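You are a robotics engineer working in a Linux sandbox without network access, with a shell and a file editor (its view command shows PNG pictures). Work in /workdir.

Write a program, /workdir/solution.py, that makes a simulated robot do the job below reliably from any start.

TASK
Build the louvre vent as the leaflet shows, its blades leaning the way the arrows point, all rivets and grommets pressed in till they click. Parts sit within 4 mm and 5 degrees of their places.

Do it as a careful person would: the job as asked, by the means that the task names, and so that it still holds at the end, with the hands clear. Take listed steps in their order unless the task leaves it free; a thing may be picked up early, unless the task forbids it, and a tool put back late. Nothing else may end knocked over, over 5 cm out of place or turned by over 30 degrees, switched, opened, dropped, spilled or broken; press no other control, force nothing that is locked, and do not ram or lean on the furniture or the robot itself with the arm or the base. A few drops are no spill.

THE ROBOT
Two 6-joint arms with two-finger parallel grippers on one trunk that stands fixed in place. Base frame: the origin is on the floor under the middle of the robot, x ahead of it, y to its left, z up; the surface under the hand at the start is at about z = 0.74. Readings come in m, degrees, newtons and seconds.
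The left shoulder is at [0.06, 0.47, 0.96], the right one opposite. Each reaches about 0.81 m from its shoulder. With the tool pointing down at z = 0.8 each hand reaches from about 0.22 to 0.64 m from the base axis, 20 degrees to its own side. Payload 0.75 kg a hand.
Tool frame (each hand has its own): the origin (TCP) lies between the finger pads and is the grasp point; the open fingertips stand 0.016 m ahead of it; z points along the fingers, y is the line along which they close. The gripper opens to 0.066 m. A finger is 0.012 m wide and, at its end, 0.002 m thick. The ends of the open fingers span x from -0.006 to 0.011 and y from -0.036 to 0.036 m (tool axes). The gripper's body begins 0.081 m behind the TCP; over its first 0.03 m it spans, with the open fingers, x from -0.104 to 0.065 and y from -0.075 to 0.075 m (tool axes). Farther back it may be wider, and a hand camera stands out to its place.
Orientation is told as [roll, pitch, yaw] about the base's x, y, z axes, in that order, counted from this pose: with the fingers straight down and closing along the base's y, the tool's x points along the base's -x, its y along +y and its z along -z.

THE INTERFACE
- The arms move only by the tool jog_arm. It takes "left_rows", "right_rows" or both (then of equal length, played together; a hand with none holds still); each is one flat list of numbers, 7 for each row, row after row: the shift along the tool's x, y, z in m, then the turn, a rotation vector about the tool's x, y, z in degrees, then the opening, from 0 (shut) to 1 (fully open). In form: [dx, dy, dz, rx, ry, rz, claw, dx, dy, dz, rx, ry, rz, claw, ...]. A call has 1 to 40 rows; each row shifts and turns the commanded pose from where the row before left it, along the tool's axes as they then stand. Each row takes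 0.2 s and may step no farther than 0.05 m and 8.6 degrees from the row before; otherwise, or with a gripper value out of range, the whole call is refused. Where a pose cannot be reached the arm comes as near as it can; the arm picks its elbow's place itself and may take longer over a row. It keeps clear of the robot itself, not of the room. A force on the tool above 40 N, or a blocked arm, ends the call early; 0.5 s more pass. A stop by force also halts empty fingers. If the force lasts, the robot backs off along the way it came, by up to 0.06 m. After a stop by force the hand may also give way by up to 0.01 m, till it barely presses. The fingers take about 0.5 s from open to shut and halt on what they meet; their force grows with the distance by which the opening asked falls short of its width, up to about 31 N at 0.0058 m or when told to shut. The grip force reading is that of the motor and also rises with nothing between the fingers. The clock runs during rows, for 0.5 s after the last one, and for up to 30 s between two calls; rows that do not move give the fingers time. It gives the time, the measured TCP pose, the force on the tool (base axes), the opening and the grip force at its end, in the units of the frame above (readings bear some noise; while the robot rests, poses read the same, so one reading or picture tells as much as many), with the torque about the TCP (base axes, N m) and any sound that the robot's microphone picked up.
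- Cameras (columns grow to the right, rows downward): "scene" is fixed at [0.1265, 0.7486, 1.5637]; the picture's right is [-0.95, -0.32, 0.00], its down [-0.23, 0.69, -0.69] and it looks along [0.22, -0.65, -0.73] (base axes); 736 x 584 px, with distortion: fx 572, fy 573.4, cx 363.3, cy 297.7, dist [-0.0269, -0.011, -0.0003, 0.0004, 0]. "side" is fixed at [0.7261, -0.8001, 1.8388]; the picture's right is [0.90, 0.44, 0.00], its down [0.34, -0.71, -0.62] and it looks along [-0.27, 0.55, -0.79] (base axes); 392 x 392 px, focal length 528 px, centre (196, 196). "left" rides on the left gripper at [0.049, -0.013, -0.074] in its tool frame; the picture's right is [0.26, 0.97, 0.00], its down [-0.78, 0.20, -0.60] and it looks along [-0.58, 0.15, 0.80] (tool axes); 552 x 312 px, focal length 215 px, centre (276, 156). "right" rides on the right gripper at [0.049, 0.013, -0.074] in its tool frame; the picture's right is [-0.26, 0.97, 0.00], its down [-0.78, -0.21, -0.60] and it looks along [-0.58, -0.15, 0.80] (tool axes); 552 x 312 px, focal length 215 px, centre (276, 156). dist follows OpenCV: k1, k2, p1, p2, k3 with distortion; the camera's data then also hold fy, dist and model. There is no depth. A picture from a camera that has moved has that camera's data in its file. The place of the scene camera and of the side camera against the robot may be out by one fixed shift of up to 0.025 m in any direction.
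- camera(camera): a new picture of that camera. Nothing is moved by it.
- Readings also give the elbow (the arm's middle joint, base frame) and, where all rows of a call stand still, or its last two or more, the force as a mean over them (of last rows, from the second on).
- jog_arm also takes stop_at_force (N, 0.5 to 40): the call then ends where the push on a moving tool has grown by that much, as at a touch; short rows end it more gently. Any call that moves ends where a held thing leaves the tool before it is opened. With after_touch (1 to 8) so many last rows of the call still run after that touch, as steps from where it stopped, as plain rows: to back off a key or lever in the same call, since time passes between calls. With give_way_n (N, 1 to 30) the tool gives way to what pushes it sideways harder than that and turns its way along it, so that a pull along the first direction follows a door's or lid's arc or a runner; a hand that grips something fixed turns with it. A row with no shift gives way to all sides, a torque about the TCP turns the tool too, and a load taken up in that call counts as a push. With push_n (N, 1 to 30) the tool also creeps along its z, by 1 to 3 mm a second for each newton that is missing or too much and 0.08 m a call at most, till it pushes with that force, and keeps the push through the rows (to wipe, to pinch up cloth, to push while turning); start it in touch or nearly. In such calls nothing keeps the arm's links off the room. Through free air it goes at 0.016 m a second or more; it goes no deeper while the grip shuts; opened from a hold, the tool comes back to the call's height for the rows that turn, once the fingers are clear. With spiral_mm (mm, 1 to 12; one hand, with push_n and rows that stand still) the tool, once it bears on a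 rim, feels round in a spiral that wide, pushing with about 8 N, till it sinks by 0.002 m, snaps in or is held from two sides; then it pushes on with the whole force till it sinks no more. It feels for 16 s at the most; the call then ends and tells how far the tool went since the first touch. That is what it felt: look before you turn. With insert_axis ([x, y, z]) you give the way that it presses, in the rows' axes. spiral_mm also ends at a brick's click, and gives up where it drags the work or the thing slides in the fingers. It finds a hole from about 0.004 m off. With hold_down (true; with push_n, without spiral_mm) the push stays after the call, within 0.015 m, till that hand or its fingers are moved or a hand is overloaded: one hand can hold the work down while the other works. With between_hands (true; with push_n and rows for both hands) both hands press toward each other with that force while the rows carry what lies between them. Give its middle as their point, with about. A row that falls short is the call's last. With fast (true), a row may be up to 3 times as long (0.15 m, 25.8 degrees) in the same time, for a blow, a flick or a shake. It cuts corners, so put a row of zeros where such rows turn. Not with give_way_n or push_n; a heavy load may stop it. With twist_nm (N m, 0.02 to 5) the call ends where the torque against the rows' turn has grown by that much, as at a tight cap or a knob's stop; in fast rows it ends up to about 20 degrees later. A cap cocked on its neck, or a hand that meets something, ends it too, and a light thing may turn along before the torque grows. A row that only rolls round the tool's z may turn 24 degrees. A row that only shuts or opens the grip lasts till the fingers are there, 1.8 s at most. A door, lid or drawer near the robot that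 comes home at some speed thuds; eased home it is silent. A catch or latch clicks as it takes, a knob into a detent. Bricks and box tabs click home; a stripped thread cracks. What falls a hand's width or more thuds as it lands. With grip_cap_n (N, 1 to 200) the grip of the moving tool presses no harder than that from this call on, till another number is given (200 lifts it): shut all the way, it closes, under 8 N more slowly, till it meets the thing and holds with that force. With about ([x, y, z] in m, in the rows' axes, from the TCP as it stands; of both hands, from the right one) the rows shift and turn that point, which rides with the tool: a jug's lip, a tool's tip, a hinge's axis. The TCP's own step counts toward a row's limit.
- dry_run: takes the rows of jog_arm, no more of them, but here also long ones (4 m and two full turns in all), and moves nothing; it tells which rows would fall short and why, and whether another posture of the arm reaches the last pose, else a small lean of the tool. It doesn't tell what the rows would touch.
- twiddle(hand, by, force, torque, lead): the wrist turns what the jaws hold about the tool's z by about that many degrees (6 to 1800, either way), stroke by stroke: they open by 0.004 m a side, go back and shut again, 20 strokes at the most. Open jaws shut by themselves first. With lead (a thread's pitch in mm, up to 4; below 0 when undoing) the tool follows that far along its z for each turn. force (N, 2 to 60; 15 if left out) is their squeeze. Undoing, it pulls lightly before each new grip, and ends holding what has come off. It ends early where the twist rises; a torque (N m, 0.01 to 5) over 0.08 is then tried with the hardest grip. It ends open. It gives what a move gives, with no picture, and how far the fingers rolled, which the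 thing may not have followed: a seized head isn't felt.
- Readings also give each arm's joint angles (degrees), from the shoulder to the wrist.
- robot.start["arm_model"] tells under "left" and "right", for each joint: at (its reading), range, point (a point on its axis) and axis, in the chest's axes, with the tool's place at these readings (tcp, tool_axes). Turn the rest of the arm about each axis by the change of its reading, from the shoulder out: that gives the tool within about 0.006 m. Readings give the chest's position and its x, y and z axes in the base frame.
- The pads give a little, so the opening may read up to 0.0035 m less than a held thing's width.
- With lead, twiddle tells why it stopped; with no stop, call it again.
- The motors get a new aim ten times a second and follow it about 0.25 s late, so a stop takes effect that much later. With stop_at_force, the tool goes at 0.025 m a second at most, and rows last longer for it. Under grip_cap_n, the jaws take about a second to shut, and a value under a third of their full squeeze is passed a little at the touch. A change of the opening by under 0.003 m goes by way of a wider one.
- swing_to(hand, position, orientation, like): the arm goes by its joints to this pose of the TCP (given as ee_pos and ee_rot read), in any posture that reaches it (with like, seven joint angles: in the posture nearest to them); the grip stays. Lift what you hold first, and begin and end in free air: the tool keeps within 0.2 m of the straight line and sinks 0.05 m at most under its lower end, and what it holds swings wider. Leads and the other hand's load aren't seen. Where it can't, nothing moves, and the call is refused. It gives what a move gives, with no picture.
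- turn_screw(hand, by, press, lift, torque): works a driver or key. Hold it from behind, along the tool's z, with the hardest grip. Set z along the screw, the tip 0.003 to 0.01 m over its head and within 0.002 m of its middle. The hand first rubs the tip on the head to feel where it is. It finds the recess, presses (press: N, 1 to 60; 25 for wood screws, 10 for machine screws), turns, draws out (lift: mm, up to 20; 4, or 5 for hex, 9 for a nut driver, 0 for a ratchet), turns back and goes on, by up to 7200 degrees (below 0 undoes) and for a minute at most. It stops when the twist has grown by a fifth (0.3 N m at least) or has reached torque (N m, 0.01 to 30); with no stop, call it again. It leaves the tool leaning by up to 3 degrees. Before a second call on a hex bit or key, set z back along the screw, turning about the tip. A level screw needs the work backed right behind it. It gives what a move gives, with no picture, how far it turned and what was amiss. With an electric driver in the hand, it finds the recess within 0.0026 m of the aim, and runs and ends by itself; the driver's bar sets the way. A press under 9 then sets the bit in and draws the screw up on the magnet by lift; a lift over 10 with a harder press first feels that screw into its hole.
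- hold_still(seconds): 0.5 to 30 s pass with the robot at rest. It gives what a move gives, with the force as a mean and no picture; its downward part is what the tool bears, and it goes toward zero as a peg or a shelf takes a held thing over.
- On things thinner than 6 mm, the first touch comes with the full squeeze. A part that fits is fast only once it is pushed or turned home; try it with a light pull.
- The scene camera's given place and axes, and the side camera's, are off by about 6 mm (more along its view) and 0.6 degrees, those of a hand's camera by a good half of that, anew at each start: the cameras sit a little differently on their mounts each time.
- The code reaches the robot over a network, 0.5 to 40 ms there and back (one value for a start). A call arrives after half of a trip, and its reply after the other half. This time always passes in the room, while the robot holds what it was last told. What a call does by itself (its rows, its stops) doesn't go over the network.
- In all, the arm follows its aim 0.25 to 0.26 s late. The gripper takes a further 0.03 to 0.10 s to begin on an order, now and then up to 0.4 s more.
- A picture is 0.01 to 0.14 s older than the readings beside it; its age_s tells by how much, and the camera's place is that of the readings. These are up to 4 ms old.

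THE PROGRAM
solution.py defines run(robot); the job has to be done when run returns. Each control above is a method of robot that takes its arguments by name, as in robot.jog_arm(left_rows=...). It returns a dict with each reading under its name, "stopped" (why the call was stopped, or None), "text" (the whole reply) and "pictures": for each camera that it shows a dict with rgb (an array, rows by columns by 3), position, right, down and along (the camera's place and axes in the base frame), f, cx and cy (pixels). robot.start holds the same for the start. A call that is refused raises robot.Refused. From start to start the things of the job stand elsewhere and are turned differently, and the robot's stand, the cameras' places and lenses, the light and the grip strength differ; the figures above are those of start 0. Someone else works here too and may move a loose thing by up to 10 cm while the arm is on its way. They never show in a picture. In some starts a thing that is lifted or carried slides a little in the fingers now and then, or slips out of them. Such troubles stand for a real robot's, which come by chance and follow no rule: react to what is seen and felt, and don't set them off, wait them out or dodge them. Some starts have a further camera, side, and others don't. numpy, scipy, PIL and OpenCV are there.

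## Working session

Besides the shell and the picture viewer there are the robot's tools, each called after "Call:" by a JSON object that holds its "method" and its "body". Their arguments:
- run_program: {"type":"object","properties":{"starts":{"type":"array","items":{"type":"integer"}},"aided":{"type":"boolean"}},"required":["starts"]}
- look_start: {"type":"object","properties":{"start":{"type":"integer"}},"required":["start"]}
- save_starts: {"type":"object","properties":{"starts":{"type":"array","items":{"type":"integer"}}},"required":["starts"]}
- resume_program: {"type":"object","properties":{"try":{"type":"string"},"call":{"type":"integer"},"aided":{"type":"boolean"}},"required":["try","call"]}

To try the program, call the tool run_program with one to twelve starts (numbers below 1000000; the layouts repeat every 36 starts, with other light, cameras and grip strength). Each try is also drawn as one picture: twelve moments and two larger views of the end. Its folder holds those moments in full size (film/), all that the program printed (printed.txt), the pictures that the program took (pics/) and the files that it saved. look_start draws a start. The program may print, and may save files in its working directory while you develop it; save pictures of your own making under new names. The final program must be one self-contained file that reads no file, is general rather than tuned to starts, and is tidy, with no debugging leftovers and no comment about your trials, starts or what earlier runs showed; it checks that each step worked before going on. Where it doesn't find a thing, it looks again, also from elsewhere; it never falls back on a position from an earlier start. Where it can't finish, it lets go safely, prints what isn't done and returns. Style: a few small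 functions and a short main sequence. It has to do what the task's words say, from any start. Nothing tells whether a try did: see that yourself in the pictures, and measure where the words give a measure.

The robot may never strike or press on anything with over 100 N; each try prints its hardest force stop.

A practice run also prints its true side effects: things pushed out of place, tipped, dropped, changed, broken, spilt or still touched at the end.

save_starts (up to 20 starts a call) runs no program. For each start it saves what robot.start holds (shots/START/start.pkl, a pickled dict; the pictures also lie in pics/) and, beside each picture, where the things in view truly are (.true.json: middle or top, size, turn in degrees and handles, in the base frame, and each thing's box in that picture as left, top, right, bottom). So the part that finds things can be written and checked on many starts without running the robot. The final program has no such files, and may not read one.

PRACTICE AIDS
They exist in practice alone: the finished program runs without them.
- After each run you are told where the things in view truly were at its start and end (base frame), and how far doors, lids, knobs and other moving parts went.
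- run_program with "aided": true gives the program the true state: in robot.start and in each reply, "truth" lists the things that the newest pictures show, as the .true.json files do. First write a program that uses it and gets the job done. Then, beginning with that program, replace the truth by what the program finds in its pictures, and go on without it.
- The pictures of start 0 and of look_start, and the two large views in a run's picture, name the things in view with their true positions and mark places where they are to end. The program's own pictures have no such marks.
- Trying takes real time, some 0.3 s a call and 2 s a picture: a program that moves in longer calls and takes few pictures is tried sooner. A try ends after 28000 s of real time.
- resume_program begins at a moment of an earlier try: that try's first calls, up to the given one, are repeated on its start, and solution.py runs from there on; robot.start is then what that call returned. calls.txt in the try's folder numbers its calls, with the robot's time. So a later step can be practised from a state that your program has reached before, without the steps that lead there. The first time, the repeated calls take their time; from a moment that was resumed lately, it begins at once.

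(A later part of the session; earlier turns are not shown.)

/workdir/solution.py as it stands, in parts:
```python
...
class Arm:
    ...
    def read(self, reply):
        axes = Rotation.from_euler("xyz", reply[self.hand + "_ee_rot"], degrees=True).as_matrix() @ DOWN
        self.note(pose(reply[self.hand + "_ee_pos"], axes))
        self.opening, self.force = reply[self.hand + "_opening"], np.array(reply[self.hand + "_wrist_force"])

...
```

```bash
cd /workdir; grep -n "class Probes" solution.py; sed -n '/^# -.* the arm/,/^# -.* the kit/p' solution.py | head -100; python3 -m pyflakes solution.py 2>&1 | head; grep -n -i -e "open(" -e pickle -e truth -e "debug" -e "trial" -e " run " solution.py; grep -n "print(" solution.py; awk 'length>150' solution.py | wc -l
```

```text
152:class Probes:
# ---------------------------------------------------------------- the arm's geometry

SHOULDERS = {"left": np.array([0.06, 0.47, 0.96]), "right": np.array([0.06, -0.47, 0.96])}
UPPER, FORE, HAND, BEND = 0.30585, 0.3, 0.2, 11.227 * DEG
DOWN = np.diag([-1.0, 1.0, -1.0])
LOWEST, HIGHEST = np.array([[-100, -70, 22, -110, 14, -170], [100, 66, 160, 110, 120, 170]]) * DEG
FRICTION, FRICTION_PER_SAG = np.array([0.14, 0.54, 0.39, 0.1, 0.22, 0.2]) * DEG, np.array([0, 0.44, 0, 0, 0, 0])
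STIFFNESS = np.array([145, 350, 330, 70, 300, 40])
SAG_PER_LEVER = np.array([0, 2.95, 1.25, 6.5, 2, 0]) * DEG
MOUNTS = {"left": nudge(np.r_[np.array([48.63, -12.87, -73.52]) * MM, np.array([-31.18, -23.98, 72.41]) * DEG]),
          "right": nudge(np.r_[np.array([48.58, 12.83, -74.2]) * MM, np.array([-25.67, -33.38, 100.76]) * DEG])}
FULL_OPENING, FINGERTIP = 66.2 * MM, np.array([3.7, 0, 15]) * MM
BODY_POINTS = MM * np.array([point for spans in (((-20, 0, 20), np.linspace(-75, 75, 13), (-65, -85)),
                                                 ((35, 50, 65), np.linspace(-25, 25, 5), (-64, -85)),
                                                 (range(-104, -30, 14), np.linspace(-25, 25, 5), (-85, -125)),
                                                 ((-50, 50), (-45, 0, 45), (-170, -200, -235))) for point in itertools.product(*spans)])


def chain(hand, q):
    """The tool's pose at the joint angles q, and how it moves (in its own axes) with each joint."""
    side = 1 if hand == "right" else -1
    T, joints = pose(SHOULDERS[hand]), []
    for axis, angle, length in zip((side * Z, Y, Y, side * Z, Y, side * Z), q + [0, BEND, -BEND, 0, 0, 0], (0, UPPER, FORE, 0, HAND, 0)):
        joints.append((T[:3, 3], T[:3, :3] @ axis))
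        T = T @ pose(axes=turn(axis * angle)) @ shift(z=length)
    places, axes = np.array(joints).transpose(1, 0, 2)
    return T, np.c_[np.cross(axes, T[:3, 3] - places) @ T[:3, :3], axes @ T[:3, :3]].T


def joints_for(hand, T):
    """The elbow-up joint angles for a tool pose; the arm is straight if the pose is too far."""
    side = 1 if hand == "right" else -1
    wrist = carry(T, -HAND * Z) - SHOULDERS[hand]
    elbow = np.arccos(np.clip((wrist @ wrist - UPPER ** 2 - FORE ** 2) / (2 * UPPER * FORE), -1, 1))
    waist = np.arctan2(wrist[1], wrist[0])
    shoulder = np.arctan2(np.hypot(*wrist[:2]), wrist[2]) - np.arctan2(FORE * np.sin(elbow), UPPER + FORE * np.cos(elbow))
    W = (turn(waist * Z) @ turn((shoulder + elbow) * Y)).T @ T[:3, :3]
    roll, pitch, twist = np.arctan2(W[1, 2], W[0, 2]), np.arccos(np.clip(W[2, 2], -1, 1)), np.arctan2(W[2, 1], -W[2, 0])
    return np.array([side * waist, shoulder - BEND, elbow + BEND, side * roll, pitch, side * twist])


def hand_pose(place, yaw=0, lean=0, toward=0):
    """Fingers down and turned by yaw, then leaning by so many degrees so that they point to the heading toward."""
    across = np.array([np.sin(toward * DEG), -np.cos(toward * DEG), 0])
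    return pose(place, turn(across * lean * DEG) @ turn(Z * yaw * DEG) @ DOWN)


def sag(hand, q):
    """How far the arm's weight draws each joint from its command."""
    T, jacobian = chain(hand, q)
    return -SAG_PER_LEVER * (jacobian.T @ np.r_[T[2, :3], np.cross([-0.01, 0, -0.11], T[2, :3])])


def finger_corners(opening, side):
    """One finger's cross sections, from the tip to its root."""
    sections = ((15, -1.2, 8.6, 0, 2), (0, -6.5, 11.5, 1.5, 10), (-20, -14, 16, 3.6, 20.5),
                (-42, -21.7, 20.5, 5.8, 32), (-52, -24, 30, 7, 38), (-62, -25, 30, 7, 38))
    return np.array([[(x * MM, side * (opening / 2 + y * MM), z * MM) for x in section[:2] for y in section[2:]] for z, *section in sections])


def hand_points(opening):
    """Points on the fingers, the gripper's body, its cameras and the wrist."""
    fingers = np.array([finger_corners(opening, side) for side in (-1, 1)])
    between = [fingers[:, :-1] + np.diff(fingers, axis=1) * share for share in np.arange(4) / 4]
    return np.r_[np.reshape(between, (-1, 3)), BODY_POINTS]


def finger_outline(opening):
    """The edges of both fingers, as the hand's camera sees them when they are open."""
    outline = Shape()
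    for side in (-1, 1):
        for line in (((-17.4, 4.5, -30), (-1.2, 0, 15), (8.6, 0, 15)), ((8.6, 1.9, 15), (15.8, 16.9, -20)),
                     ((-7.7, 4.5, -30), (2, 2.1, -2.1), (8, 4.5, -30))):
            outline.path([(x, side * (opening / MM / 2 + y), z) for x, y, z in line], piece=4)
    return outline.edges


def finger_mask(mount, opening):
    mask = np.zeros(SIZE[::-1], np.uint8)
    for side in (-1, 1):
        pixels = project(carry(inv(mount), finger_corners(opening, side)))
        for pair in zip(pixels, pixels[1:]):
            cv2.fillConvexPoly(mask, cv2.convexHull(np.concatenate(pair).round().astype(np.int32)), 1)
    return cv2.dilate(mask, np.ones((5, 5), np.uint8)) > 0


# ---------------------------------------------------------------- the kit's shapes (mm; x away from the robot, z up from each foot)
python3.13: No module named pyflakes
240:    """Scores many camera-frame poses by how well the shape's edges run along those of the picture."""
1450:            print(f"{trouble}; that was attempt {attempt + 1}")
1631:                print(f"Not done, because {trouble}:", ", ".join(left.__name__.replace("_", " ") for left in steps[done:]))
0
```

```bash
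cd /workdir && wc -l solution.py && python3 -c "import ast;ast.parse(open('solution.py').read())" && md5sum solution.py && ls runs | tail -15
```

```text
1632 solution.py
e3d3f8bbc232936c0eac49b020eae0d7  solution.py
021_start202
021_start203
021_start204
022_start205
022_start206
022_start207
022_start208
022_start209
022_start210
022_start211
022_start212
022_start213
022_start214
022_start215
022_start216
```

Call:
{"method": "run_program", "body": {"starts": [217,218,219,220,221,222,223,224,225,226,227,228]}}

```text
start 217: the program ran to its end; ended at 1738 s after 1194 calls; force stops 0; side effects: none; picture: runs/023_start217/film.png
truly, at the start (base frame, m): insect screen middle [0.617, -0.215, 0.761], turned -90.0 degrees; slotted blade comb middle [0.42, 0.07, 0.775], turned 0.0 degrees; slotted blade comb middle [0.365, 0.07, 0.775], turned 0.0 degrees; louvre blade middle [0.355, -0.215, 0.775], turned -90.0 degrees; louvre blade middle [0.386, -0.215, 0.775], turned -90.0 degrees; louvre blade middle [0.417, -0.215, 0.775], turned -90.0 degrees; louvre blade middle [0.448, -0.215, 0.775], turned -90.0 degrees; louvre blade middle [0.479, -0.215, 0.775], turned -90.0 degrees; louvre blade middle [0.51, -0.215, 0.775], turned -90.0 degrees; face frame middle [0.583, 0.32, 0.77], turned 91.0 degrees; push rivet middle [0.526, 0.46, 0.763], turned -63.0 degrees; rubber grommet middle [0.37, 0.425, 0.768], turned -90.0 degrees; push rivet middle [0.371, 0.209, 0.763], turned -79.0 degrees; rubber grommet middle [0.37, 0.37, 0.768], turned -90.0 degrees; push rivet middle [0.321, 0.248, 0.751], turned -130.0 degrees; rubber grommet middle [0.37, 0.315, 0.768], turned -90.0 degrees
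truly, at the end (base frame, m): insect screen middle [0.583, 0.081, 0.771], turned -90.0 degrees; slotted blade comb middle [0.581, -0.004, 0.789], turned -90.0 degrees; slotted blade comb middle [0.58, 0.167, 0.789], turned -90.0 degrees; louvre blade middle [0.589, 0.081, 0.804], turned -90.0 degrees; louvre blade middle [0.613, 0.081, 0.804], turned -90.0 degrees; louvre blade middle [0.637, 0.081, 0.804], turned -90.0 degrees; louvre blade middle [0.517, 0.081, 0.804], turned -90.0 degrees; louvre blade middle [0.541, 0.081, 0.804], turned -90.0 degrees; louvre blade middle [0.565, 0.08, 0.804], turned -90.0 degrees; face frame middle [0.581, 0.08, 0.823], turned -90.0 degrees; push rivet middle [0.676, 0.02, 0.816], turned -17.0 degrees; rubber grommet middle [0.526, 0.203, 0.764], turned -47.0 degrees; push rivet middle [0.488, 0.019, 0.816], turned -53.0 degrees; rubber grommet middle [0.636, 0.203, 0.764], turned -171.0 degrees; push rivet middle [0.675, 0.144, 0.816], turned 155.0 degrees; rubber grommet middle [0.527, -0.041, 0.764], turned -47.0 degrees
the grommet is not where it was; that was attempt 1
the grommet does not go in; that was attempt 2

start 218: the program ran to its end; ended at 1338 s after 909 calls; force stops 0; side effects: none; picture: runs/023_start218/film.png
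truly, at the start (base frame, m): insect screen middle [0.567, -0.215, 0.761], turned -90.0 degrees; slotted blade comb middle [0.37, 0.07, 0.775], turned 0.0 degrees; slotted blade comb middle [0.315, 0.07, 0.775], turned 0.0 degrees; louvre blade middle [0.305, -0.215, 0.775], turned -90.0 degrees; louvre blade middle [0.336, -0.215, 0.775], turned -90.0 degrees; louvre blade middle [0.367, -0.215, 0.775], turned -90.0 degrees; louvre blade middle [0.398, -0.215, 0.775], turned -90.0 degrees; louvre blade middle [0.429, -0.215, 0.775], turned -90.0 degrees; louvre blade middle [0.46, -0.215, 0.775], turned -90.0 degrees; face frame middle [0.578, 0.431, 0.768], turned -180.0 degrees; push rivet middle [0.429, 0.416, 0.763], turned 77.0 degrees; rubber grommet middle [0.32, 0.425, 0.768], turned -90.0 degrees; push rivet middle [0.432, 0.505, 0.751], turned 80.0 degrees; rubber grommet middle [0.32, 0.37, 0.768], turned -90.0 degrees; push rivet middle [0.454, 0.359, 0.763], turned 13.0 degrees; rubber grommet middle [0.32, 0.315, 0.768], turned -90.0 degrees
truly, at the end (base frame, m): insect screen middle [0.53, 0.073, 0.771], turned -89.0 degrees; slotted blade comb middle [0.529, -0.012, 0.789], turned -89.0 degrees; slotted blade comb middle [0.527, 0.16, 0.789], turned -89.0 degrees; louvre blade middle [0.536, 0.074, 0.804], turned -89.0 degrees; louvre blade middle [0.56, 0.075, 0.804], turned -89.0 degrees; louvre blade middle [0.584, 0.076, 0.804], turned -89.0 degrees; louvre blade middle [0.464, 0.074, 0.804], turned -89.0 degrees; louvre blade middle [0.488, 0.074, 0.804], turned -89.0 degrees; louvre blade middle [0.512, 0.073, 0.804], turned -89.0 degrees; face frame middle [0.528, 0.075, 0.823], turned -89.0 degrees; push rivet middle [0.435, 0.011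, 0.816], turned 11.0 degrees; rubber grommet middle [0.472, 0.195, 0.764], turned -48.0 degrees; push rivet middle [0.434, 0.134, 0.816], turned 110.0 degrees; rubber grommet middle [0.582, 0.196, 0.764], turned -47.0 degrees; push rivet middle [0.623, 0.013, 0.816], turned -73.0 degrees; rubber grommet middle [0.475, -0.049, 0.764], turned -46.0 degrees

start 219: the program ran to its end; ended at 1463 s after 941 calls; force stops 0; side effects: none; picture: runs/023_start219/film.png
truly, at the start (base frame, m): insect screen middle [0.567, -0.215, 0.761], turned -90.0 degrees; slotted blade comb middle [0.37, 0.07, 0.775], turned 0.0 degrees; slotted blade comb middle [0.315, 0.07, 0.775], turned 0.0 degrees; louvre blade middle [0.305, -0.215, 0.775], turned -90.0 degrees; louvre blade middle [0.336, -0.215, 0.775], turned -90.0 degrees; louvre blade middle [0.367, -0.215, 0.775], turned -90.0 degrees; louvre blade middle [0.398, -0.215, 0.775], turned -90.0 degrees; louvre blade middle [0.429, -0.215, 0.775], turned -90.0 degrees; louvre blade middle [0.46, -0.215, 0.775], turned -90.0 degrees; face frame middle [0.535, 0.355, 0.77], turned -90.0 degrees; push rivet middle [0.298, 0.198, 0.763], turned 118.0 degrees; rubber grommet middle [0.32, 0.425, 0.768], turned -90.0 degrees; push rivet middle [0.307, 0.458, 0.763], turned 154.0 degrees; rubber grommet middle [0.32, 0.37, 0.768], turned -90.0 degrees; push rivet middle [0.413, 0.358, 0.759], turned 88.0 degrees; rubber grommet middle [0.32, 0.315, 0.768], turned -90.0 degrees
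truly, at the end (base frame, m): insect screen middle [0.53, 0.074, 0.771], turned -89.0 degrees; slotted blade comb middle [0.531, -0.012, 0.789], turned -89.0 degrees; slotted blade comb middle [0.529, 0.159, 0.789], turned -89.0 degrees; louvre blade middle [0.539, 0.073, 0.804], turned -89.0 degrees; louvre blade middle [0.563, 0.075, 0.804], turned -89.0 degrees; louvre blade middle [0.587, 0.075, 0.804], turned -89.0 degrees; louvre blade middle [0.467, 0.073, 0.804], turned -89.0 degrees; louvre blade middle [0.491, 0.072, 0.804], turned -89.0 degrees; louvre blade middle [0.515, 0.073, 0.804], turned -89.0 degrees; face frame middle [0.53, 0.074, 0.823], turned -89.0 degrees; push rivet middle [0.624, 0.136, 0.816], turned -179.0 degrees; rubber grommet middle [0.475, 0.194, 0.764], turned -27.0 degrees; push rivet middle [0.626, 0.012, 0.816], turned -127.0 degrees; rubber grommet middle [0.585, 0.195, 0.764], turned -46.0 degrees; push rivet middle [0.436, 0.134, 0.816], turned -172.0 degrees; rubber grommet middle [0.477, -0.05, 0.764], turned -30.0 degrees

start 220: the program ran to its end; ended at 1318 s after 898 calls; force stops 0; side effects: none; picture: runs/023_start220/film.png
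truly, at the start (base frame, m): insect screen middle [0.567, -0.215, 0.761], turned -90.0 degrees; slotted blade comb middle [0.37, 0.07, 0.775], turned 0.0 degrees; slotted blade comb middle [0.315, 0.07, 0.775], turned 0.0 degrees; louvre blade middle [0.305, -0.215, 0.775], turned -90.0 degrees; louvre blade middle [0.336, -0.215, 0.775], turned -90.0 degrees; louvre blade middle [0.367, -0.215, 0.775], turned -90.0 degrees; louvre blade middle [0.398, -0.215, 0.775], turned -90.0 degrees; louvre blade middle [0.429, -0.215, 0.775], turned -90.0 degrees; louvre blade middle [0.46, -0.215, 0.775], turned -90.0 degrees; face frame middle [0.531, 0.383, 0.77], turned 89.0 degrees; push rivet middle [0.334, 0.507, 0.751], turned 62.0 degrees; rubber grommet middle [0.32, 0.425, 0.768], turned -90.0 degrees; push rivet middle [0.396, 0.194, 0.763], turned -102.0 degrees; rubber grommet middle [0.32, 0.37, 0.768], turned -90.0 degrees; push rivet middle [0.289, 0.484, 0.751], turned 21.0 degrees; rubber grommet middle [0.32, 0.315, 0.768], turned -90.0 degrees
truly, at the end (base frame, m): insect screen middle [0.531, 0.078, 0.771], turned -90.0 degrees; slotted blade comb middle [0.532, -0.009, 0.789], turned -90.0 degrees; slotted blade comb middle [0.531, 0.163, 0.789], turned -90.0 degrees; louvre blade middle [0.54, 0.076, 0.804], turned -90.0 degrees; louvre blade middle [0.564, 0.078, 0.804], turned -90.0 degrees; louvre blade middle [0.588, 0.077, 0.804], turned -90.0 degrees; louvre blade middle [0.468, 0.077, 0.804], turned -90.0 degrees; louvre blade middle [0.492, 0.077, 0.804], turned -90.0 degrees; louvre blade middle [0.516, 0.076, 0.804], turned -90.0 degrees; face frame middle [0.532, 0.079, 0.823], turned -90.0 degrees; push rivet middle [0.626,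 0.016, 0.816], turned 152.0 degrees; rubber grommet middle [0.476, 0.199, 0.764], turned -45.0 degrees; push rivet middle [0.437, 0.139, 0.816], turned -83.0 degrees; rubber grommet middle [0.586, 0.2, 0.764], turned -59.0 degrees; push rivet middle [0.438, 0.015, 0.816], turned 18.0 degrees; rubber grommet middle [0.477, -0.045, 0.764], turned -45.0 degrees

start 221: the program ran to its end; ended at 1437 s after 980 calls; force stops 0; side effects: none; picture: runs/023_start221/film.png
truly, at the start (base frame, m): insect screen middle [0.617, -0.315, 0.761], turned -90.0 degrees; slotted blade comb middle [0.42, -0.03, 0.775], turned 0.0 degrees; slotted blade comb middle [0.365, -0.03, 0.775], turned 0.0 degrees; louvre blade middle [0.355, -0.315, 0.775], turned -90.0 degrees; louvre blade middle [0.386, -0.315, 0.775], turned -90.0 degrees; louvre blade middle [0.417, -0.315, 0.775], turned -90.0 degrees; louvre blade middle [0.448, -0.315, 0.775], turned -90.0 degrees; louvre blade middle [0.479, -0.315, 0.775], turned -90.0 degrees; louvre blade middle [0.51, -0.315, 0.775], turned -90.0 degrees; face frame middle [0.585, 0.255, 0.77], turned -90.0 degrees; push rivet middle [0.324, 0.344, 0.751], turned 156.0 degrees; rubber grommet middle [0.37, 0.325, 0.768], turned -90.0 degrees; push rivet middle [0.414, 0.11, 0.763], turned -121.0 degrees; rubber grommet middle [0.37, 0.27, 0.768], turned -90.0 degrees; push rivet middle [0.337, 0.161, 0.763], turned 140.0 degrees; rubber grommet middle [0.37, 0.215, 0.768], turned -90.0 degrees
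truly, at the end (base frame, m): insect screen middle [0.574, -0.029, 0.771], turned -86.0 degrees; slotted blade comb middle [0.578, -0.114, 0.789], turned -86.0 degrees; slotted blade comb middle [0.568, 0.057, 0.789], turned -86.0 degrees; louvre blade middle [0.582, -0.03, 0.804], turned -86.0 degrees; louvre blade middle [0.606, -0.028, 0.804], turned -86.0 degrees; louvre blade middle [0.63, -0.026, 0.804], turned -86.0 degrees; louvre blade middle [0.51, -0.034, 0.804], turned -86.0 degrees; louvre blade middle [0.534, -0.032, 0.804], turned -86.0 degrees; louvre blade middle [0.558, -0.031, 0.804], turned -86.0 degrees; face frame middle [0.573, -0.028, 0.823], turned -86.0 degrees; push rivet middle [0.664, 0.039, 0.816], turned 13.0 degrees; rubber grommet middle [0.511, 0.089, 0.764], turned -59.0 degrees; push rivet middle [0.476, 0.027, 0.816], turned -162.0 degrees; rubber grommet middle [0.621, 0.096, 0.764], turned -56.0 degrees; push rivet middle [0.672, -0.085, 0.816], turned 100.0 degrees; rubber grommet middle [0.527, -0.154, 0.764], turned -68.0 degrees

start 222: the program ran to its end; ended at 1420 s after 962 calls; force stops 0; side effects: none; picture: runs/023_start222/film.png
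truly, at the start (base frame, m): insect screen middle [0.667, -0.315, 0.761], turned -90.0 degrees; slotted blade comb middle [0.47, -0.03, 0.775], turned 0.0 degrees; slotted blade comb middle [0.415, -0.03, 0.775], turned 0.0 degrees; louvre blade middle [0.405, -0.315, 0.775], turned -90.0 degrees; louvre blade middle [0.436, -0.315, 0.775], turned -90.0 degrees; louvre blade middle [0.467, -0.315, 0.775], turned -90.0 degrees; louvre blade middle [0.498, -0.315, 0.775], turned -90.0 degrees; louvre blade middle [0.529, -0.315, 0.775], turned -90.0 degrees; louvre blade middle [0.56, -0.315, 0.775], turned -90.0 degrees; face frame middle [0.639, 0.33, 0.77], turned 8.0 degrees; push rivet middle [0.515, 0.149, 0.763], turned -61.0 degrees; rubber grommet middle [0.42, 0.325, 0.768], turned -90.0 degrees; push rivet middle [0.387, 0.024, 0.763], turned 179.0 degrees; rubber grommet middle [0.42, 0.27, 0.768], turned -90.0 degrees; push rivet middle [0.4, 0.386, 0.751], turned 99.0 degrees; rubber grommet middle [0.42, 0.215, 0.768], turned -90.0 degrees
truly, at the end (base frame, m): insect screen middle [0.632, -0.029, 0.771], turned -90.0 degrees; slotted blade comb middle [0.63, -0.114, 0.789], turned -90.0 degrees; slotted blade comb middle [0.631, 0.057, 0.789], turned -90.0 degrees; louvre blade middle [0.639, -0.03, 0.804], turned -90.0 degrees; louvre blade middle [0.663, -0.028, 0.804], turned -90.0 degrees; louvre blade middle [0.687, -0.029, 0.804], turned -90.0 degrees; louvre blade middle [0.567, -0.029, 0.804], turned -90.0 degrees; louvre blade middle [0.591, -0.03, 0.804], turned -90.0 degrees; louvre blade middle [0.615, -0.03, 0.804], turned -90.0 degrees; face frame middle [0.631, -0.029, 0.823], turned -90.0 degrees; push rivet middle [0.725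, -0.091, 0.816], turned -76.0 degrees; rubber grommet middle [0.577, 0.094, 0.764], turned 167.0 degrees; push rivet middle [0.726, 0.033, 0.816], turned 102.0 degrees; rubber grommet middle [0.687, 0.093, 0.764], turned -44.0 degrees; push rivet middle [0.537, -0.09, 0.816], turned 55.0 degrees; rubber grommet middle [0.576, -0.15, 0.764], turned -92.0 degrees

start 223: the program ran to its end; ended at 1466 s after 1006 calls; force stops 0; side effects: none; picture: runs/023_start223/film.png
truly, at the start (base frame, m): insect screen middle [0.567, -0.315, 0.761], turned -90.0 degrees; slotted blade comb middle [0.37, -0.03, 0.775], turned 0.0 degrees; slotted blade comb middle [0.315, -0.03, 0.775], turned 0.0 degrees; louvre blade middle [0.305, -0.315, 0.775], turned -90.0 degrees; louvre blade middle [0.336, -0.315, 0.775], turned -90.0 degrees; louvre blade middle [0.367, -0.315, 0.775], turned -90.0 degrees; louvre blade middle [0.398, -0.315, 0.775], turned -90.0 degrees; louvre blade middle [0.429, -0.315, 0.775], turned -90.0 degrees; louvre blade middle [0.46, -0.315, 0.775], turned -90.0 degrees; face frame middle [0.55, 0.239, 0.77], turned 6.0 degrees; push rivet middle [0.412, 0.287, 0.763], turned 17.0 degrees; rubber grommet middle [0.32, 0.325, 0.768], turned -90.0 degrees; push rivet middle [0.289, 0.281, 0.763], turned 165.0 degrees; rubber grommet middle [0.32, 0.27, 0.768], turned -90.0 degrees; push rivet middle [0.32, 0.383, 0.751], turned -113.0 degrees; rubber grommet middle [0.32, 0.215, 0.768], turned -90.0 degrees
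truly, at the end (base frame, m): insect screen middle [0.527, -0.032, 0.771], turned -90.0 degrees; slotted blade comb middle [0.526, -0.116, 0.789], turned -90.0 degrees; slotted blade comb middle [0.527, 0.055, 0.789], turned -90.0 degrees; louvre blade middle [0.535, -0.033, 0.804], turned -90.0 degrees; louvre blade middle [0.559, -0.032, 0.804], turned -90.0 degrees; louvre blade middle [0.583, -0.033, 0.804], turned -90.0 degrees; louvre blade middle [0.463, -0.031, 0.804], turned -90.0 degrees; louvre blade middle [0.487, -0.032, 0.804], turned -90.0 degrees; louvre blade middle [0.511, -0.033, 0.804], turned -90.0 degrees; face frame middle [0.526, -0.031, 0.823], turned -90.0 degrees; push rivet middle [0.432, 0.031, 0.816], turned -57.0 degrees; rubber grommet middle [0.472, 0.091, 0.764], turned -62.0 degrees; push rivet middle [0.432, -0.093, 0.816], turned 44.0 degrees; rubber grommet middle [0.582, 0.09, 0.764], turned -60.0 degrees; push rivet middle [0.62, -0.094, 0.816], turned -113.0 degrees; rubber grommet middle [0.471, -0.153, 0.764], turned -59.0 degrees

start 224: the program ran to its end; ended at 1362 s after 950 calls; force stops 0; side effects: none; picture: runs/023_start224/film.png
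truly, at the start (base frame, m): insect screen middle [0.617, -0.415, 0.761], turned -90.0 degrees; slotted blade comb middle [0.42, -0.13, 0.775], turned 0.0 degrees; slotted blade comb middle [0.365, -0.13, 0.775], turned 0.0 degrees; louvre blade middle [0.355, -0.415, 0.775], turned -90.0 degrees; louvre blade middle [0.386, -0.415, 0.775], turned -90.0 degrees; louvre blade middle [0.417, -0.415, 0.775], turned -90.0 degrees; louvre blade middle [0.448, -0.415, 0.775], turned -90.0 degrees; louvre blade middle [0.479, -0.415, 0.775], turned -90.0 degrees; louvre blade middle [0.51, -0.415, 0.775], turned -90.0 degrees; face frame middle [0.585, 0.155, 0.77], turned -90.0 degrees; push rivet middle [0.389, 0.274, 0.751], turned -18.0 degrees; rubber grommet middle [0.37, 0.225, 0.768], turned -90.0 degrees; push rivet middle [0.447, 0.313, 0.751], turned 141.0 degrees; rubber grommet middle [0.37, 0.17, 0.768], turned -90.0 degrees; push rivet middle [0.453, 0.251, 0.763], turned 159.0 degrees; rubber grommet middle [0.37, 0.115, 0.768], turned -90.0 degrees
truly, at the end (base frame, m): insect screen middle [0.577, -0.144, 0.771], turned -89.0 degrees; slotted blade comb middle [0.577, -0.232, 0.789], turned -89.0 degrees; slotted blade comb middle [0.574, -0.06, 0.789], turned -89.0 degrees; louvre blade middle [0.584, -0.145, 0.804], turned 91.0 degrees; louvre blade middle [0.608, -0.145, 0.804], turned -89.0 degrees; louvre blade middle [0.632, -0.143, 0.804], turned -89.0 degrees; louvre blade middle [0.512, -0.147, 0.804], turned -89.0 degrees; louvre blade middle [0.536, -0.148, 0.804], turned -89.0 degrees; louvre blade middle [0.56, -0.146, 0.804], turned -89.0 degrees; face frame middle [0.575, -0.146, 0.823], turned -89.0 degrees; push rivet middle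 [0.483, -0.209, 0.816], turned -66.0 degrees; rubber grommet middle [0.519, -0.025, 0.764], turned -89.0 degrees; push rivet middle [0.669, -0.082, 0.816], turned 137.0 degrees; rubber grommet middle [0.629, -0.023, 0.764], turned -32.0 degrees; push rivet middle [0.481, -0.086, 0.816], turned 68.0 degrees; push rivet middle [0.671, -0.206, 0.816], turned 74.0 degrees

start 225: the program ran to its end; ended at 1345 s after 895 calls; force stops 0; side effects: none; picture: runs/023_start225/film.png
truly, at the start (base frame, m): insect screen middle [0.567, -0.315, 0.761], turned -90.0 degrees; slotted blade comb middle [0.37, -0.03, 0.775], turned 0.0 degrees; slotted blade comb middle [0.315, -0.03, 0.775], turned 0.0 degrees; louvre blade middle [0.305, -0.315, 0.775], turned -90.0 degrees; louvre blade middle [0.336, -0.315, 0.775], turned -90.0 degrees; louvre blade middle [0.367, -0.315, 0.775], turned -90.0 degrees; louvre blade middle [0.398, -0.315, 0.775], turned -90.0 degrees; louvre blade middle [0.429, -0.315, 0.775], turned -90.0 degrees; louvre blade middle [0.46, -0.315, 0.775], turned -90.0 degrees; face frame middle [0.508, 0.348, 0.77], turned -86.0 degrees; push rivet middle [0.325, 0.414, 0.751], turned -168.0 degrees; rubber grommet middle [0.32, 0.325, 0.768], turned -90.0 degrees; push rivet middle [0.27, 0.408, 0.751], turned 5.0 degrees; rubber grommet middle [0.32, 0.27, 0.768], turned -90.0 degrees; push rivet middle [0.304, 0.084, 0.763], turned 84.0 degrees; rubber grommet middle [0.32, 0.215, 0.768], turned -90.0 degrees
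truly, at the end (base frame, m): insect screen middle [0.526, -0.034, 0.771], turned -90.0 degrees; slotted blade comb middle [0.527, -0.119, 0.789], turned -90.0 degrees; slotted blade comb middle [0.526, 0.053, 0.789], turned -90.0 degrees; louvre blade middle [0.536, -0.034, 0.804], turned -90.0 degrees; louvre blade middle [0.559, -0.032, 0.804], turned -90.0 degrees; louvre blade middle [0.584, -0.032, 0.804], turned -90.0 degrees; louvre blade middle [0.464, -0.034, 0.804], turned -90.0 degrees; louvre blade middle [0.488, -0.034, 0.804], turned -90.0 degrees; louvre blade middle [0.512, -0.034, 0.804], turned -90.0 degrees; face frame middle [0.526, -0.032, 0.823], turned -90.0 degrees; push rivet middle [0.433, 0.029, 0.816], turned 82.0 degrees; rubber grommet middle [0.471, 0.089, 0.764], turned -59.0 degrees; push rivet middle [0.621, 0.029, 0.816], turned -70.0 degrees; rubber grommet middle [0.581, 0.089, 0.764], turned -44.0 degrees; push rivet middle [0.433, -0.095, 0.816], turned 40.0 degrees; rubber grommet middle [0.472, -0.155, 0.764], turned -73.0 degrees
the left arm lost its hold; that was attempt 1

start 226: the program ran to its end; ended at 1412 s after 976 calls; force stops 0; side effects: none; picture: runs/023_start226/film.png
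truly, at the start (base frame, m): insect screen middle [0.567, -0.315, 0.761], turned -90.0 degrees; slotted blade comb middle [0.37, -0.03, 0.775], turned 0.0 degrees; slotted blade comb middle [0.315, -0.03, 0.775], turned 0.0 degrees; louvre blade middle [0.305, -0.315, 0.775], turned -90.0 degrees; louvre blade middle [0.336, -0.315, 0.775], turned -90.0 degrees; louvre blade middle [0.367, -0.315, 0.775], turned -90.0 degrees; louvre blade middle [0.398, -0.315, 0.775], turned -90.0 degrees; louvre blade middle [0.429, -0.315, 0.775], turned -90.0 degrees; louvre blade middle [0.46, -0.315, 0.775], turned -90.0 degrees; face frame middle [0.52, 0.32, 0.77], turned 92.0 degrees; push rivet middle [0.276, 0.022, 0.751], turned -118.0 degrees; rubber grommet middle [0.32, 0.325, 0.768], turned -90.0 degrees; push rivet middle [0.647, 0.164, 0.763], turned 151.0 degrees; rubber grommet middle [0.32, 0.27, 0.768], turned -90.0 degrees; push rivet middle [0.282, 0.135, 0.763], turned -105.0 degrees; rubber grommet middle [0.32, 0.215, 0.768], turned -90.0 degrees
truly, at the end (base frame, m): insect screen middle [0.518, -0.029, 0.771], turned -90.0 degrees; slotted blade comb middle [0.517, -0.116, 0.789], turned -90.0 degrees; slotted blade comb middle [0.518, 0.057, 0.789], turned -90.0 degrees; louvre blade middle [0.526, -0.03, 0.804], turned -90.0 degrees; louvre blade middle [0.55, -0.03, 0.804], turned -90.0 degrees; louvre blade middle [0.574, -0.03, 0.804], turned -90.0 degrees; louvre blade middle [0.454, -0.028, 0.804], turned -90.0 degrees; louvre blade middle [0.478, -0.029, 0.804], turned -90.0 degrees; louvre blade middle [0.502, -0.03, 0.804], turned -90.0 degrees; face frame middle [0.518, -0.03, 0.823], turned -90.0 degrees; push rivet middle [0.612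, 0.032, 0.816], turned -72.0 degrees; rubber grommet middle [0.463, 0.093, 0.764], turned -75.0 degrees; push rivet middle [0.423, -0.091, 0.816], turned 120.0 degrees; rubber grommet middle [0.573, 0.092, 0.764], turned -44.0 degrees; push rivet middle [0.424, 0.033, 0.816], turned -61.0 degrees; rubber grommet middle [0.462, -0.151, 0.764], turned -69.0 degrees

start 227: the program ran to its end; ended at 1473 s after 951 calls; force stops 0; side effects: none; picture: runs/023_start227/film.png
truly, at the start (base frame, m): insect screen middle [0.567, -0.315, 0.761], turned -90.0 degrees; slotted blade comb middle [0.37, -0.03, 0.775], turned 0.0 degrees; slotted blade comb middle [0.315, -0.03, 0.775], turned 0.0 degrees; louvre blade middle [0.305, -0.315, 0.775], turned -90.0 degrees; louvre blade middle [0.336, -0.315, 0.775], turned -90.0 degrees; louvre blade middle [0.367, -0.315, 0.775], turned -90.0 degrees; louvre blade middle [0.398, -0.315, 0.775], turned -90.0 degrees; louvre blade middle [0.429, -0.315, 0.775], turned -90.0 degrees; louvre blade middle [0.46, -0.315, 0.775], turned -90.0 degrees; face frame middle [0.535, 0.255, 0.77], turned -90.0 degrees; push rivet middle [0.413, 0.216, 0.759], turned 89.0 degrees; rubber grommet middle [0.32, 0.325, 0.768], turned -90.0 degrees; push rivet middle [0.417, 0.384, 0.751], turned 99.0 degrees; rubber grommet middle [0.32, 0.27, 0.768], turned -90.0 degrees; push rivet middle [0.336, 0.424, 0.747], turned -172.0 degrees; rubber grommet middle [0.32, 0.215, 0.768], turned -90.0 degrees
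truly, at the end (base frame, m): insect screen middle [0.528, -0.026, 0.771], turned -90.0 degrees; slotted blade comb middle [0.527, -0.113, 0.789], turned -90.0 degrees; slotted blade comb middle [0.528, 0.059, 0.789], turned -90.0 degrees; louvre blade middle [0.536, -0.026, 0.804], turned -90.0 degrees; louvre blade middle [0.56, -0.026, 0.804], turned -90.0 degrees; louvre blade middle [0.584, -0.026, 0.804], turned -90.0 degrees; louvre blade middle [0.464, -0.026, 0.804], turned -90.0 degrees; louvre blade middle [0.488, -0.026, 0.804], turned -90.0 degrees; louvre blade middle [0.512, -0.028, 0.804], turned -90.0 degrees; face frame middle [0.527, -0.027, 0.823], turned -90.0 degrees; push rivet middle [0.434, -0.089, 0.816], turned 163.0 degrees; rubber grommet middle [0.473, 0.095, 0.764], turned -75.0 degrees; push rivet middle [0.622, -0.089, 0.816], turned 23.0 degrees; rubber grommet middle [0.583, 0.095, 0.764], turned -44.0 degrees; push rivet middle [0.434, 0.035, 0.816], turned -11.0 degrees; rubber grommet middle [0.473, -0.149, 0.764], turned -60.0 degrees

start 228: the program ran to its end; ended at 3570 s after 2525 calls; force stops 0; side effects: none; picture: runs/023_start228/film.png
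truly, at the start (base frame, m): insect screen middle [0.617, -0.265, 0.761], turned -90.0 degrees; slotted blade comb middle [0.42, 0.02, 0.775], turned 0.0 degrees; slotted blade comb middle [0.365, 0.02, 0.775], turned 0.0 degrees; louvre blade middle [0.355, -0.265, 0.775], turned -90.0 degrees; louvre blade middle [0.386, -0.265, 0.775], turned -90.0 degrees; louvre blade middle [0.417, -0.265, 0.775], turned -90.0 degrees; louvre blade middle [0.448, -0.265, 0.775], turned -90.0 degrees; louvre blade middle [0.479, -0.265, 0.775], turned -90.0 degrees; louvre blade middle [0.51, -0.265, 0.775], turned -90.0 degrees; face frame middle [0.574, 0.275, 0.77], turned 88.0 degrees; push rivet middle [0.387, 0.41, 0.763], turned -178.0 degrees; rubber grommet middle [0.37, 0.375, 0.768], turned -90.0 degrees; push rivet middle [0.388, 0.142, 0.763], turned -141.0 degrees; rubber grommet middle [0.37, 0.32, 0.768], turned -90.0 degrees; push rivet middle [0.335, 0.309, 0.763], turned 167.0 degrees; rubber grommet middle [0.37, 0.265, 0.768], turned -90.0 degrees
truly, at the end (base frame, m): insect screen middle [0.573, 0.018, 0.771], turned -88.0 degrees; slotted blade comb middle [0.575, -0.067, 0.789], turned -88.0 degrees; slotted blade comb middle [0.569, 0.104, 0.789], turned -88.0 degrees; louvre blade middle [0.581, 0.018, 0.804], turned -88.0 degrees; louvre blade middle [0.605, 0.019, 0.804], turned -88.0 degrees; louvre blade middle [0.629, 0.02, 0.804], turned -88.0 degrees; louvre blade middle [0.509, 0.016, 0.804], turned -88.0 degrees; louvre blade middle [0.533, 0.017, 0.804], turned -88.0 degrees; louvre blade middle [0.557, 0.017, 0.804], turned -88.0 degrees; face frame middle [0.572, 0.018, 0.823], turned -88.0 degrees; push rivet middle [0.669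, -0.039, 0.816], turned 105.0 degrees; rubber grommet middle [0.513, 0.139, 0.764], turned 136.0 degrees; push rivet middle [0.481, -0.046, 0.816], turned 172.0 degrees; rubber grommet middle [0.623, 0.143, 0.764], turned -57.0 degrees; push rivet middle [0.409, 0.369, 0.765], turned 140.0 degrees; rubber grommet middle [0.522, -0.105, 0.764], turned -26.0 degrees
the rivet does not go in; that was attempt 1
the rivet does not go in; that was attempt 1
the rivet does not go in; that was attempt 2
the rivet has slid between the fingers; that was attempt 3
the rivet is not seen over its place; that was attempt 4
the rivet is not seen over its place; that was attempt 5
the rivet is not where it was; that was attempt 6
the rivet is not where it was; that was attempt 7
Not done, because the rivet is not where it was: fit rivets
```

```bash
cd /workdir && md5sum solution.py && ls runs/023_start228 runs/023_start228/film && ls runs/023_start228/pics | wc -l && cat rw.py && cat cp.py
```

```text
e3d3f8bbc232936c0eac49b020eae0d7  solution.py
runs/023_start228:
calls.txt
film
film.png
pics
printed.txt
solution.py

runs/023_start228/film:
00_0s.png
01_95s.png
02_161s.png
03_321s.png
04_623s.png
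05_951s.png
06_1170s.png
07_1608s.png
08_2192s.png
09_2837s.png
10_3151s.png
11_3570s.png
1066
# rw.py run cols scale call... : raw pictures by call number (a-b for ranges)
import sys,glob,cv2,numpy as np
d='/workdir/runs/'+sys.argv[1];cols=int(sys.argv[2]);s=float(sys.argv[3])
P={int(f.split('/')[-1].split('_')[0]):f for f in glob.glob(d+'/pics/*.png')}
ns=[]
for a in sys.argv[4:]:
    if '-' in a: lo,hi=map(int,a.split('-'));ns+=[n for n in sorted(P) if lo<=n<=hi]
    else: ns.append(int(a))
ims=[]
for n in ns:
    im=cv2.resize(cv2.imread(P[n]),None,fx=s,fy=s,interpolation=cv2.INTER_CUBIC if s>1 else cv2.INTER_AREA);im=(255*(im/255)**.7).astype(np.uint8)
    cv2.putText(im,P[n].split('/')[-1][:-4],(3,14),0,.5,(0,255,255));ims.append(im)
while len(ims)%cols: ims.append(0*ims[0])
cv2.imwrite('/workdir/tmp/a.png',np.vstack([np.hstack(ims[i:i+cols]) for i in range(0,len(ims),cols)]))
print(ns)
import glob,json,sys,numpy as np
P={int(f.split('/')[-1].split('_')[0]):f for f in glob.glob(f'runs/{sys.argv[1]}/pics/*.json')}
last=None;out=[]
for n in sorted(P):
    if not int(sys.argv[2])<=n<=int(sys.argv[3]): continue
    j=json.load(open(P[n]));p=np.array(j['position'])
    if last is None or np.linalg.norm(p-last)>0.04: out.append(f"{n}{P[n].split('_')[-1][0]}{(p*100).round().astype(int).tolist()}".replace(' ',''))
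    last=p
print(' '.join(out))
```

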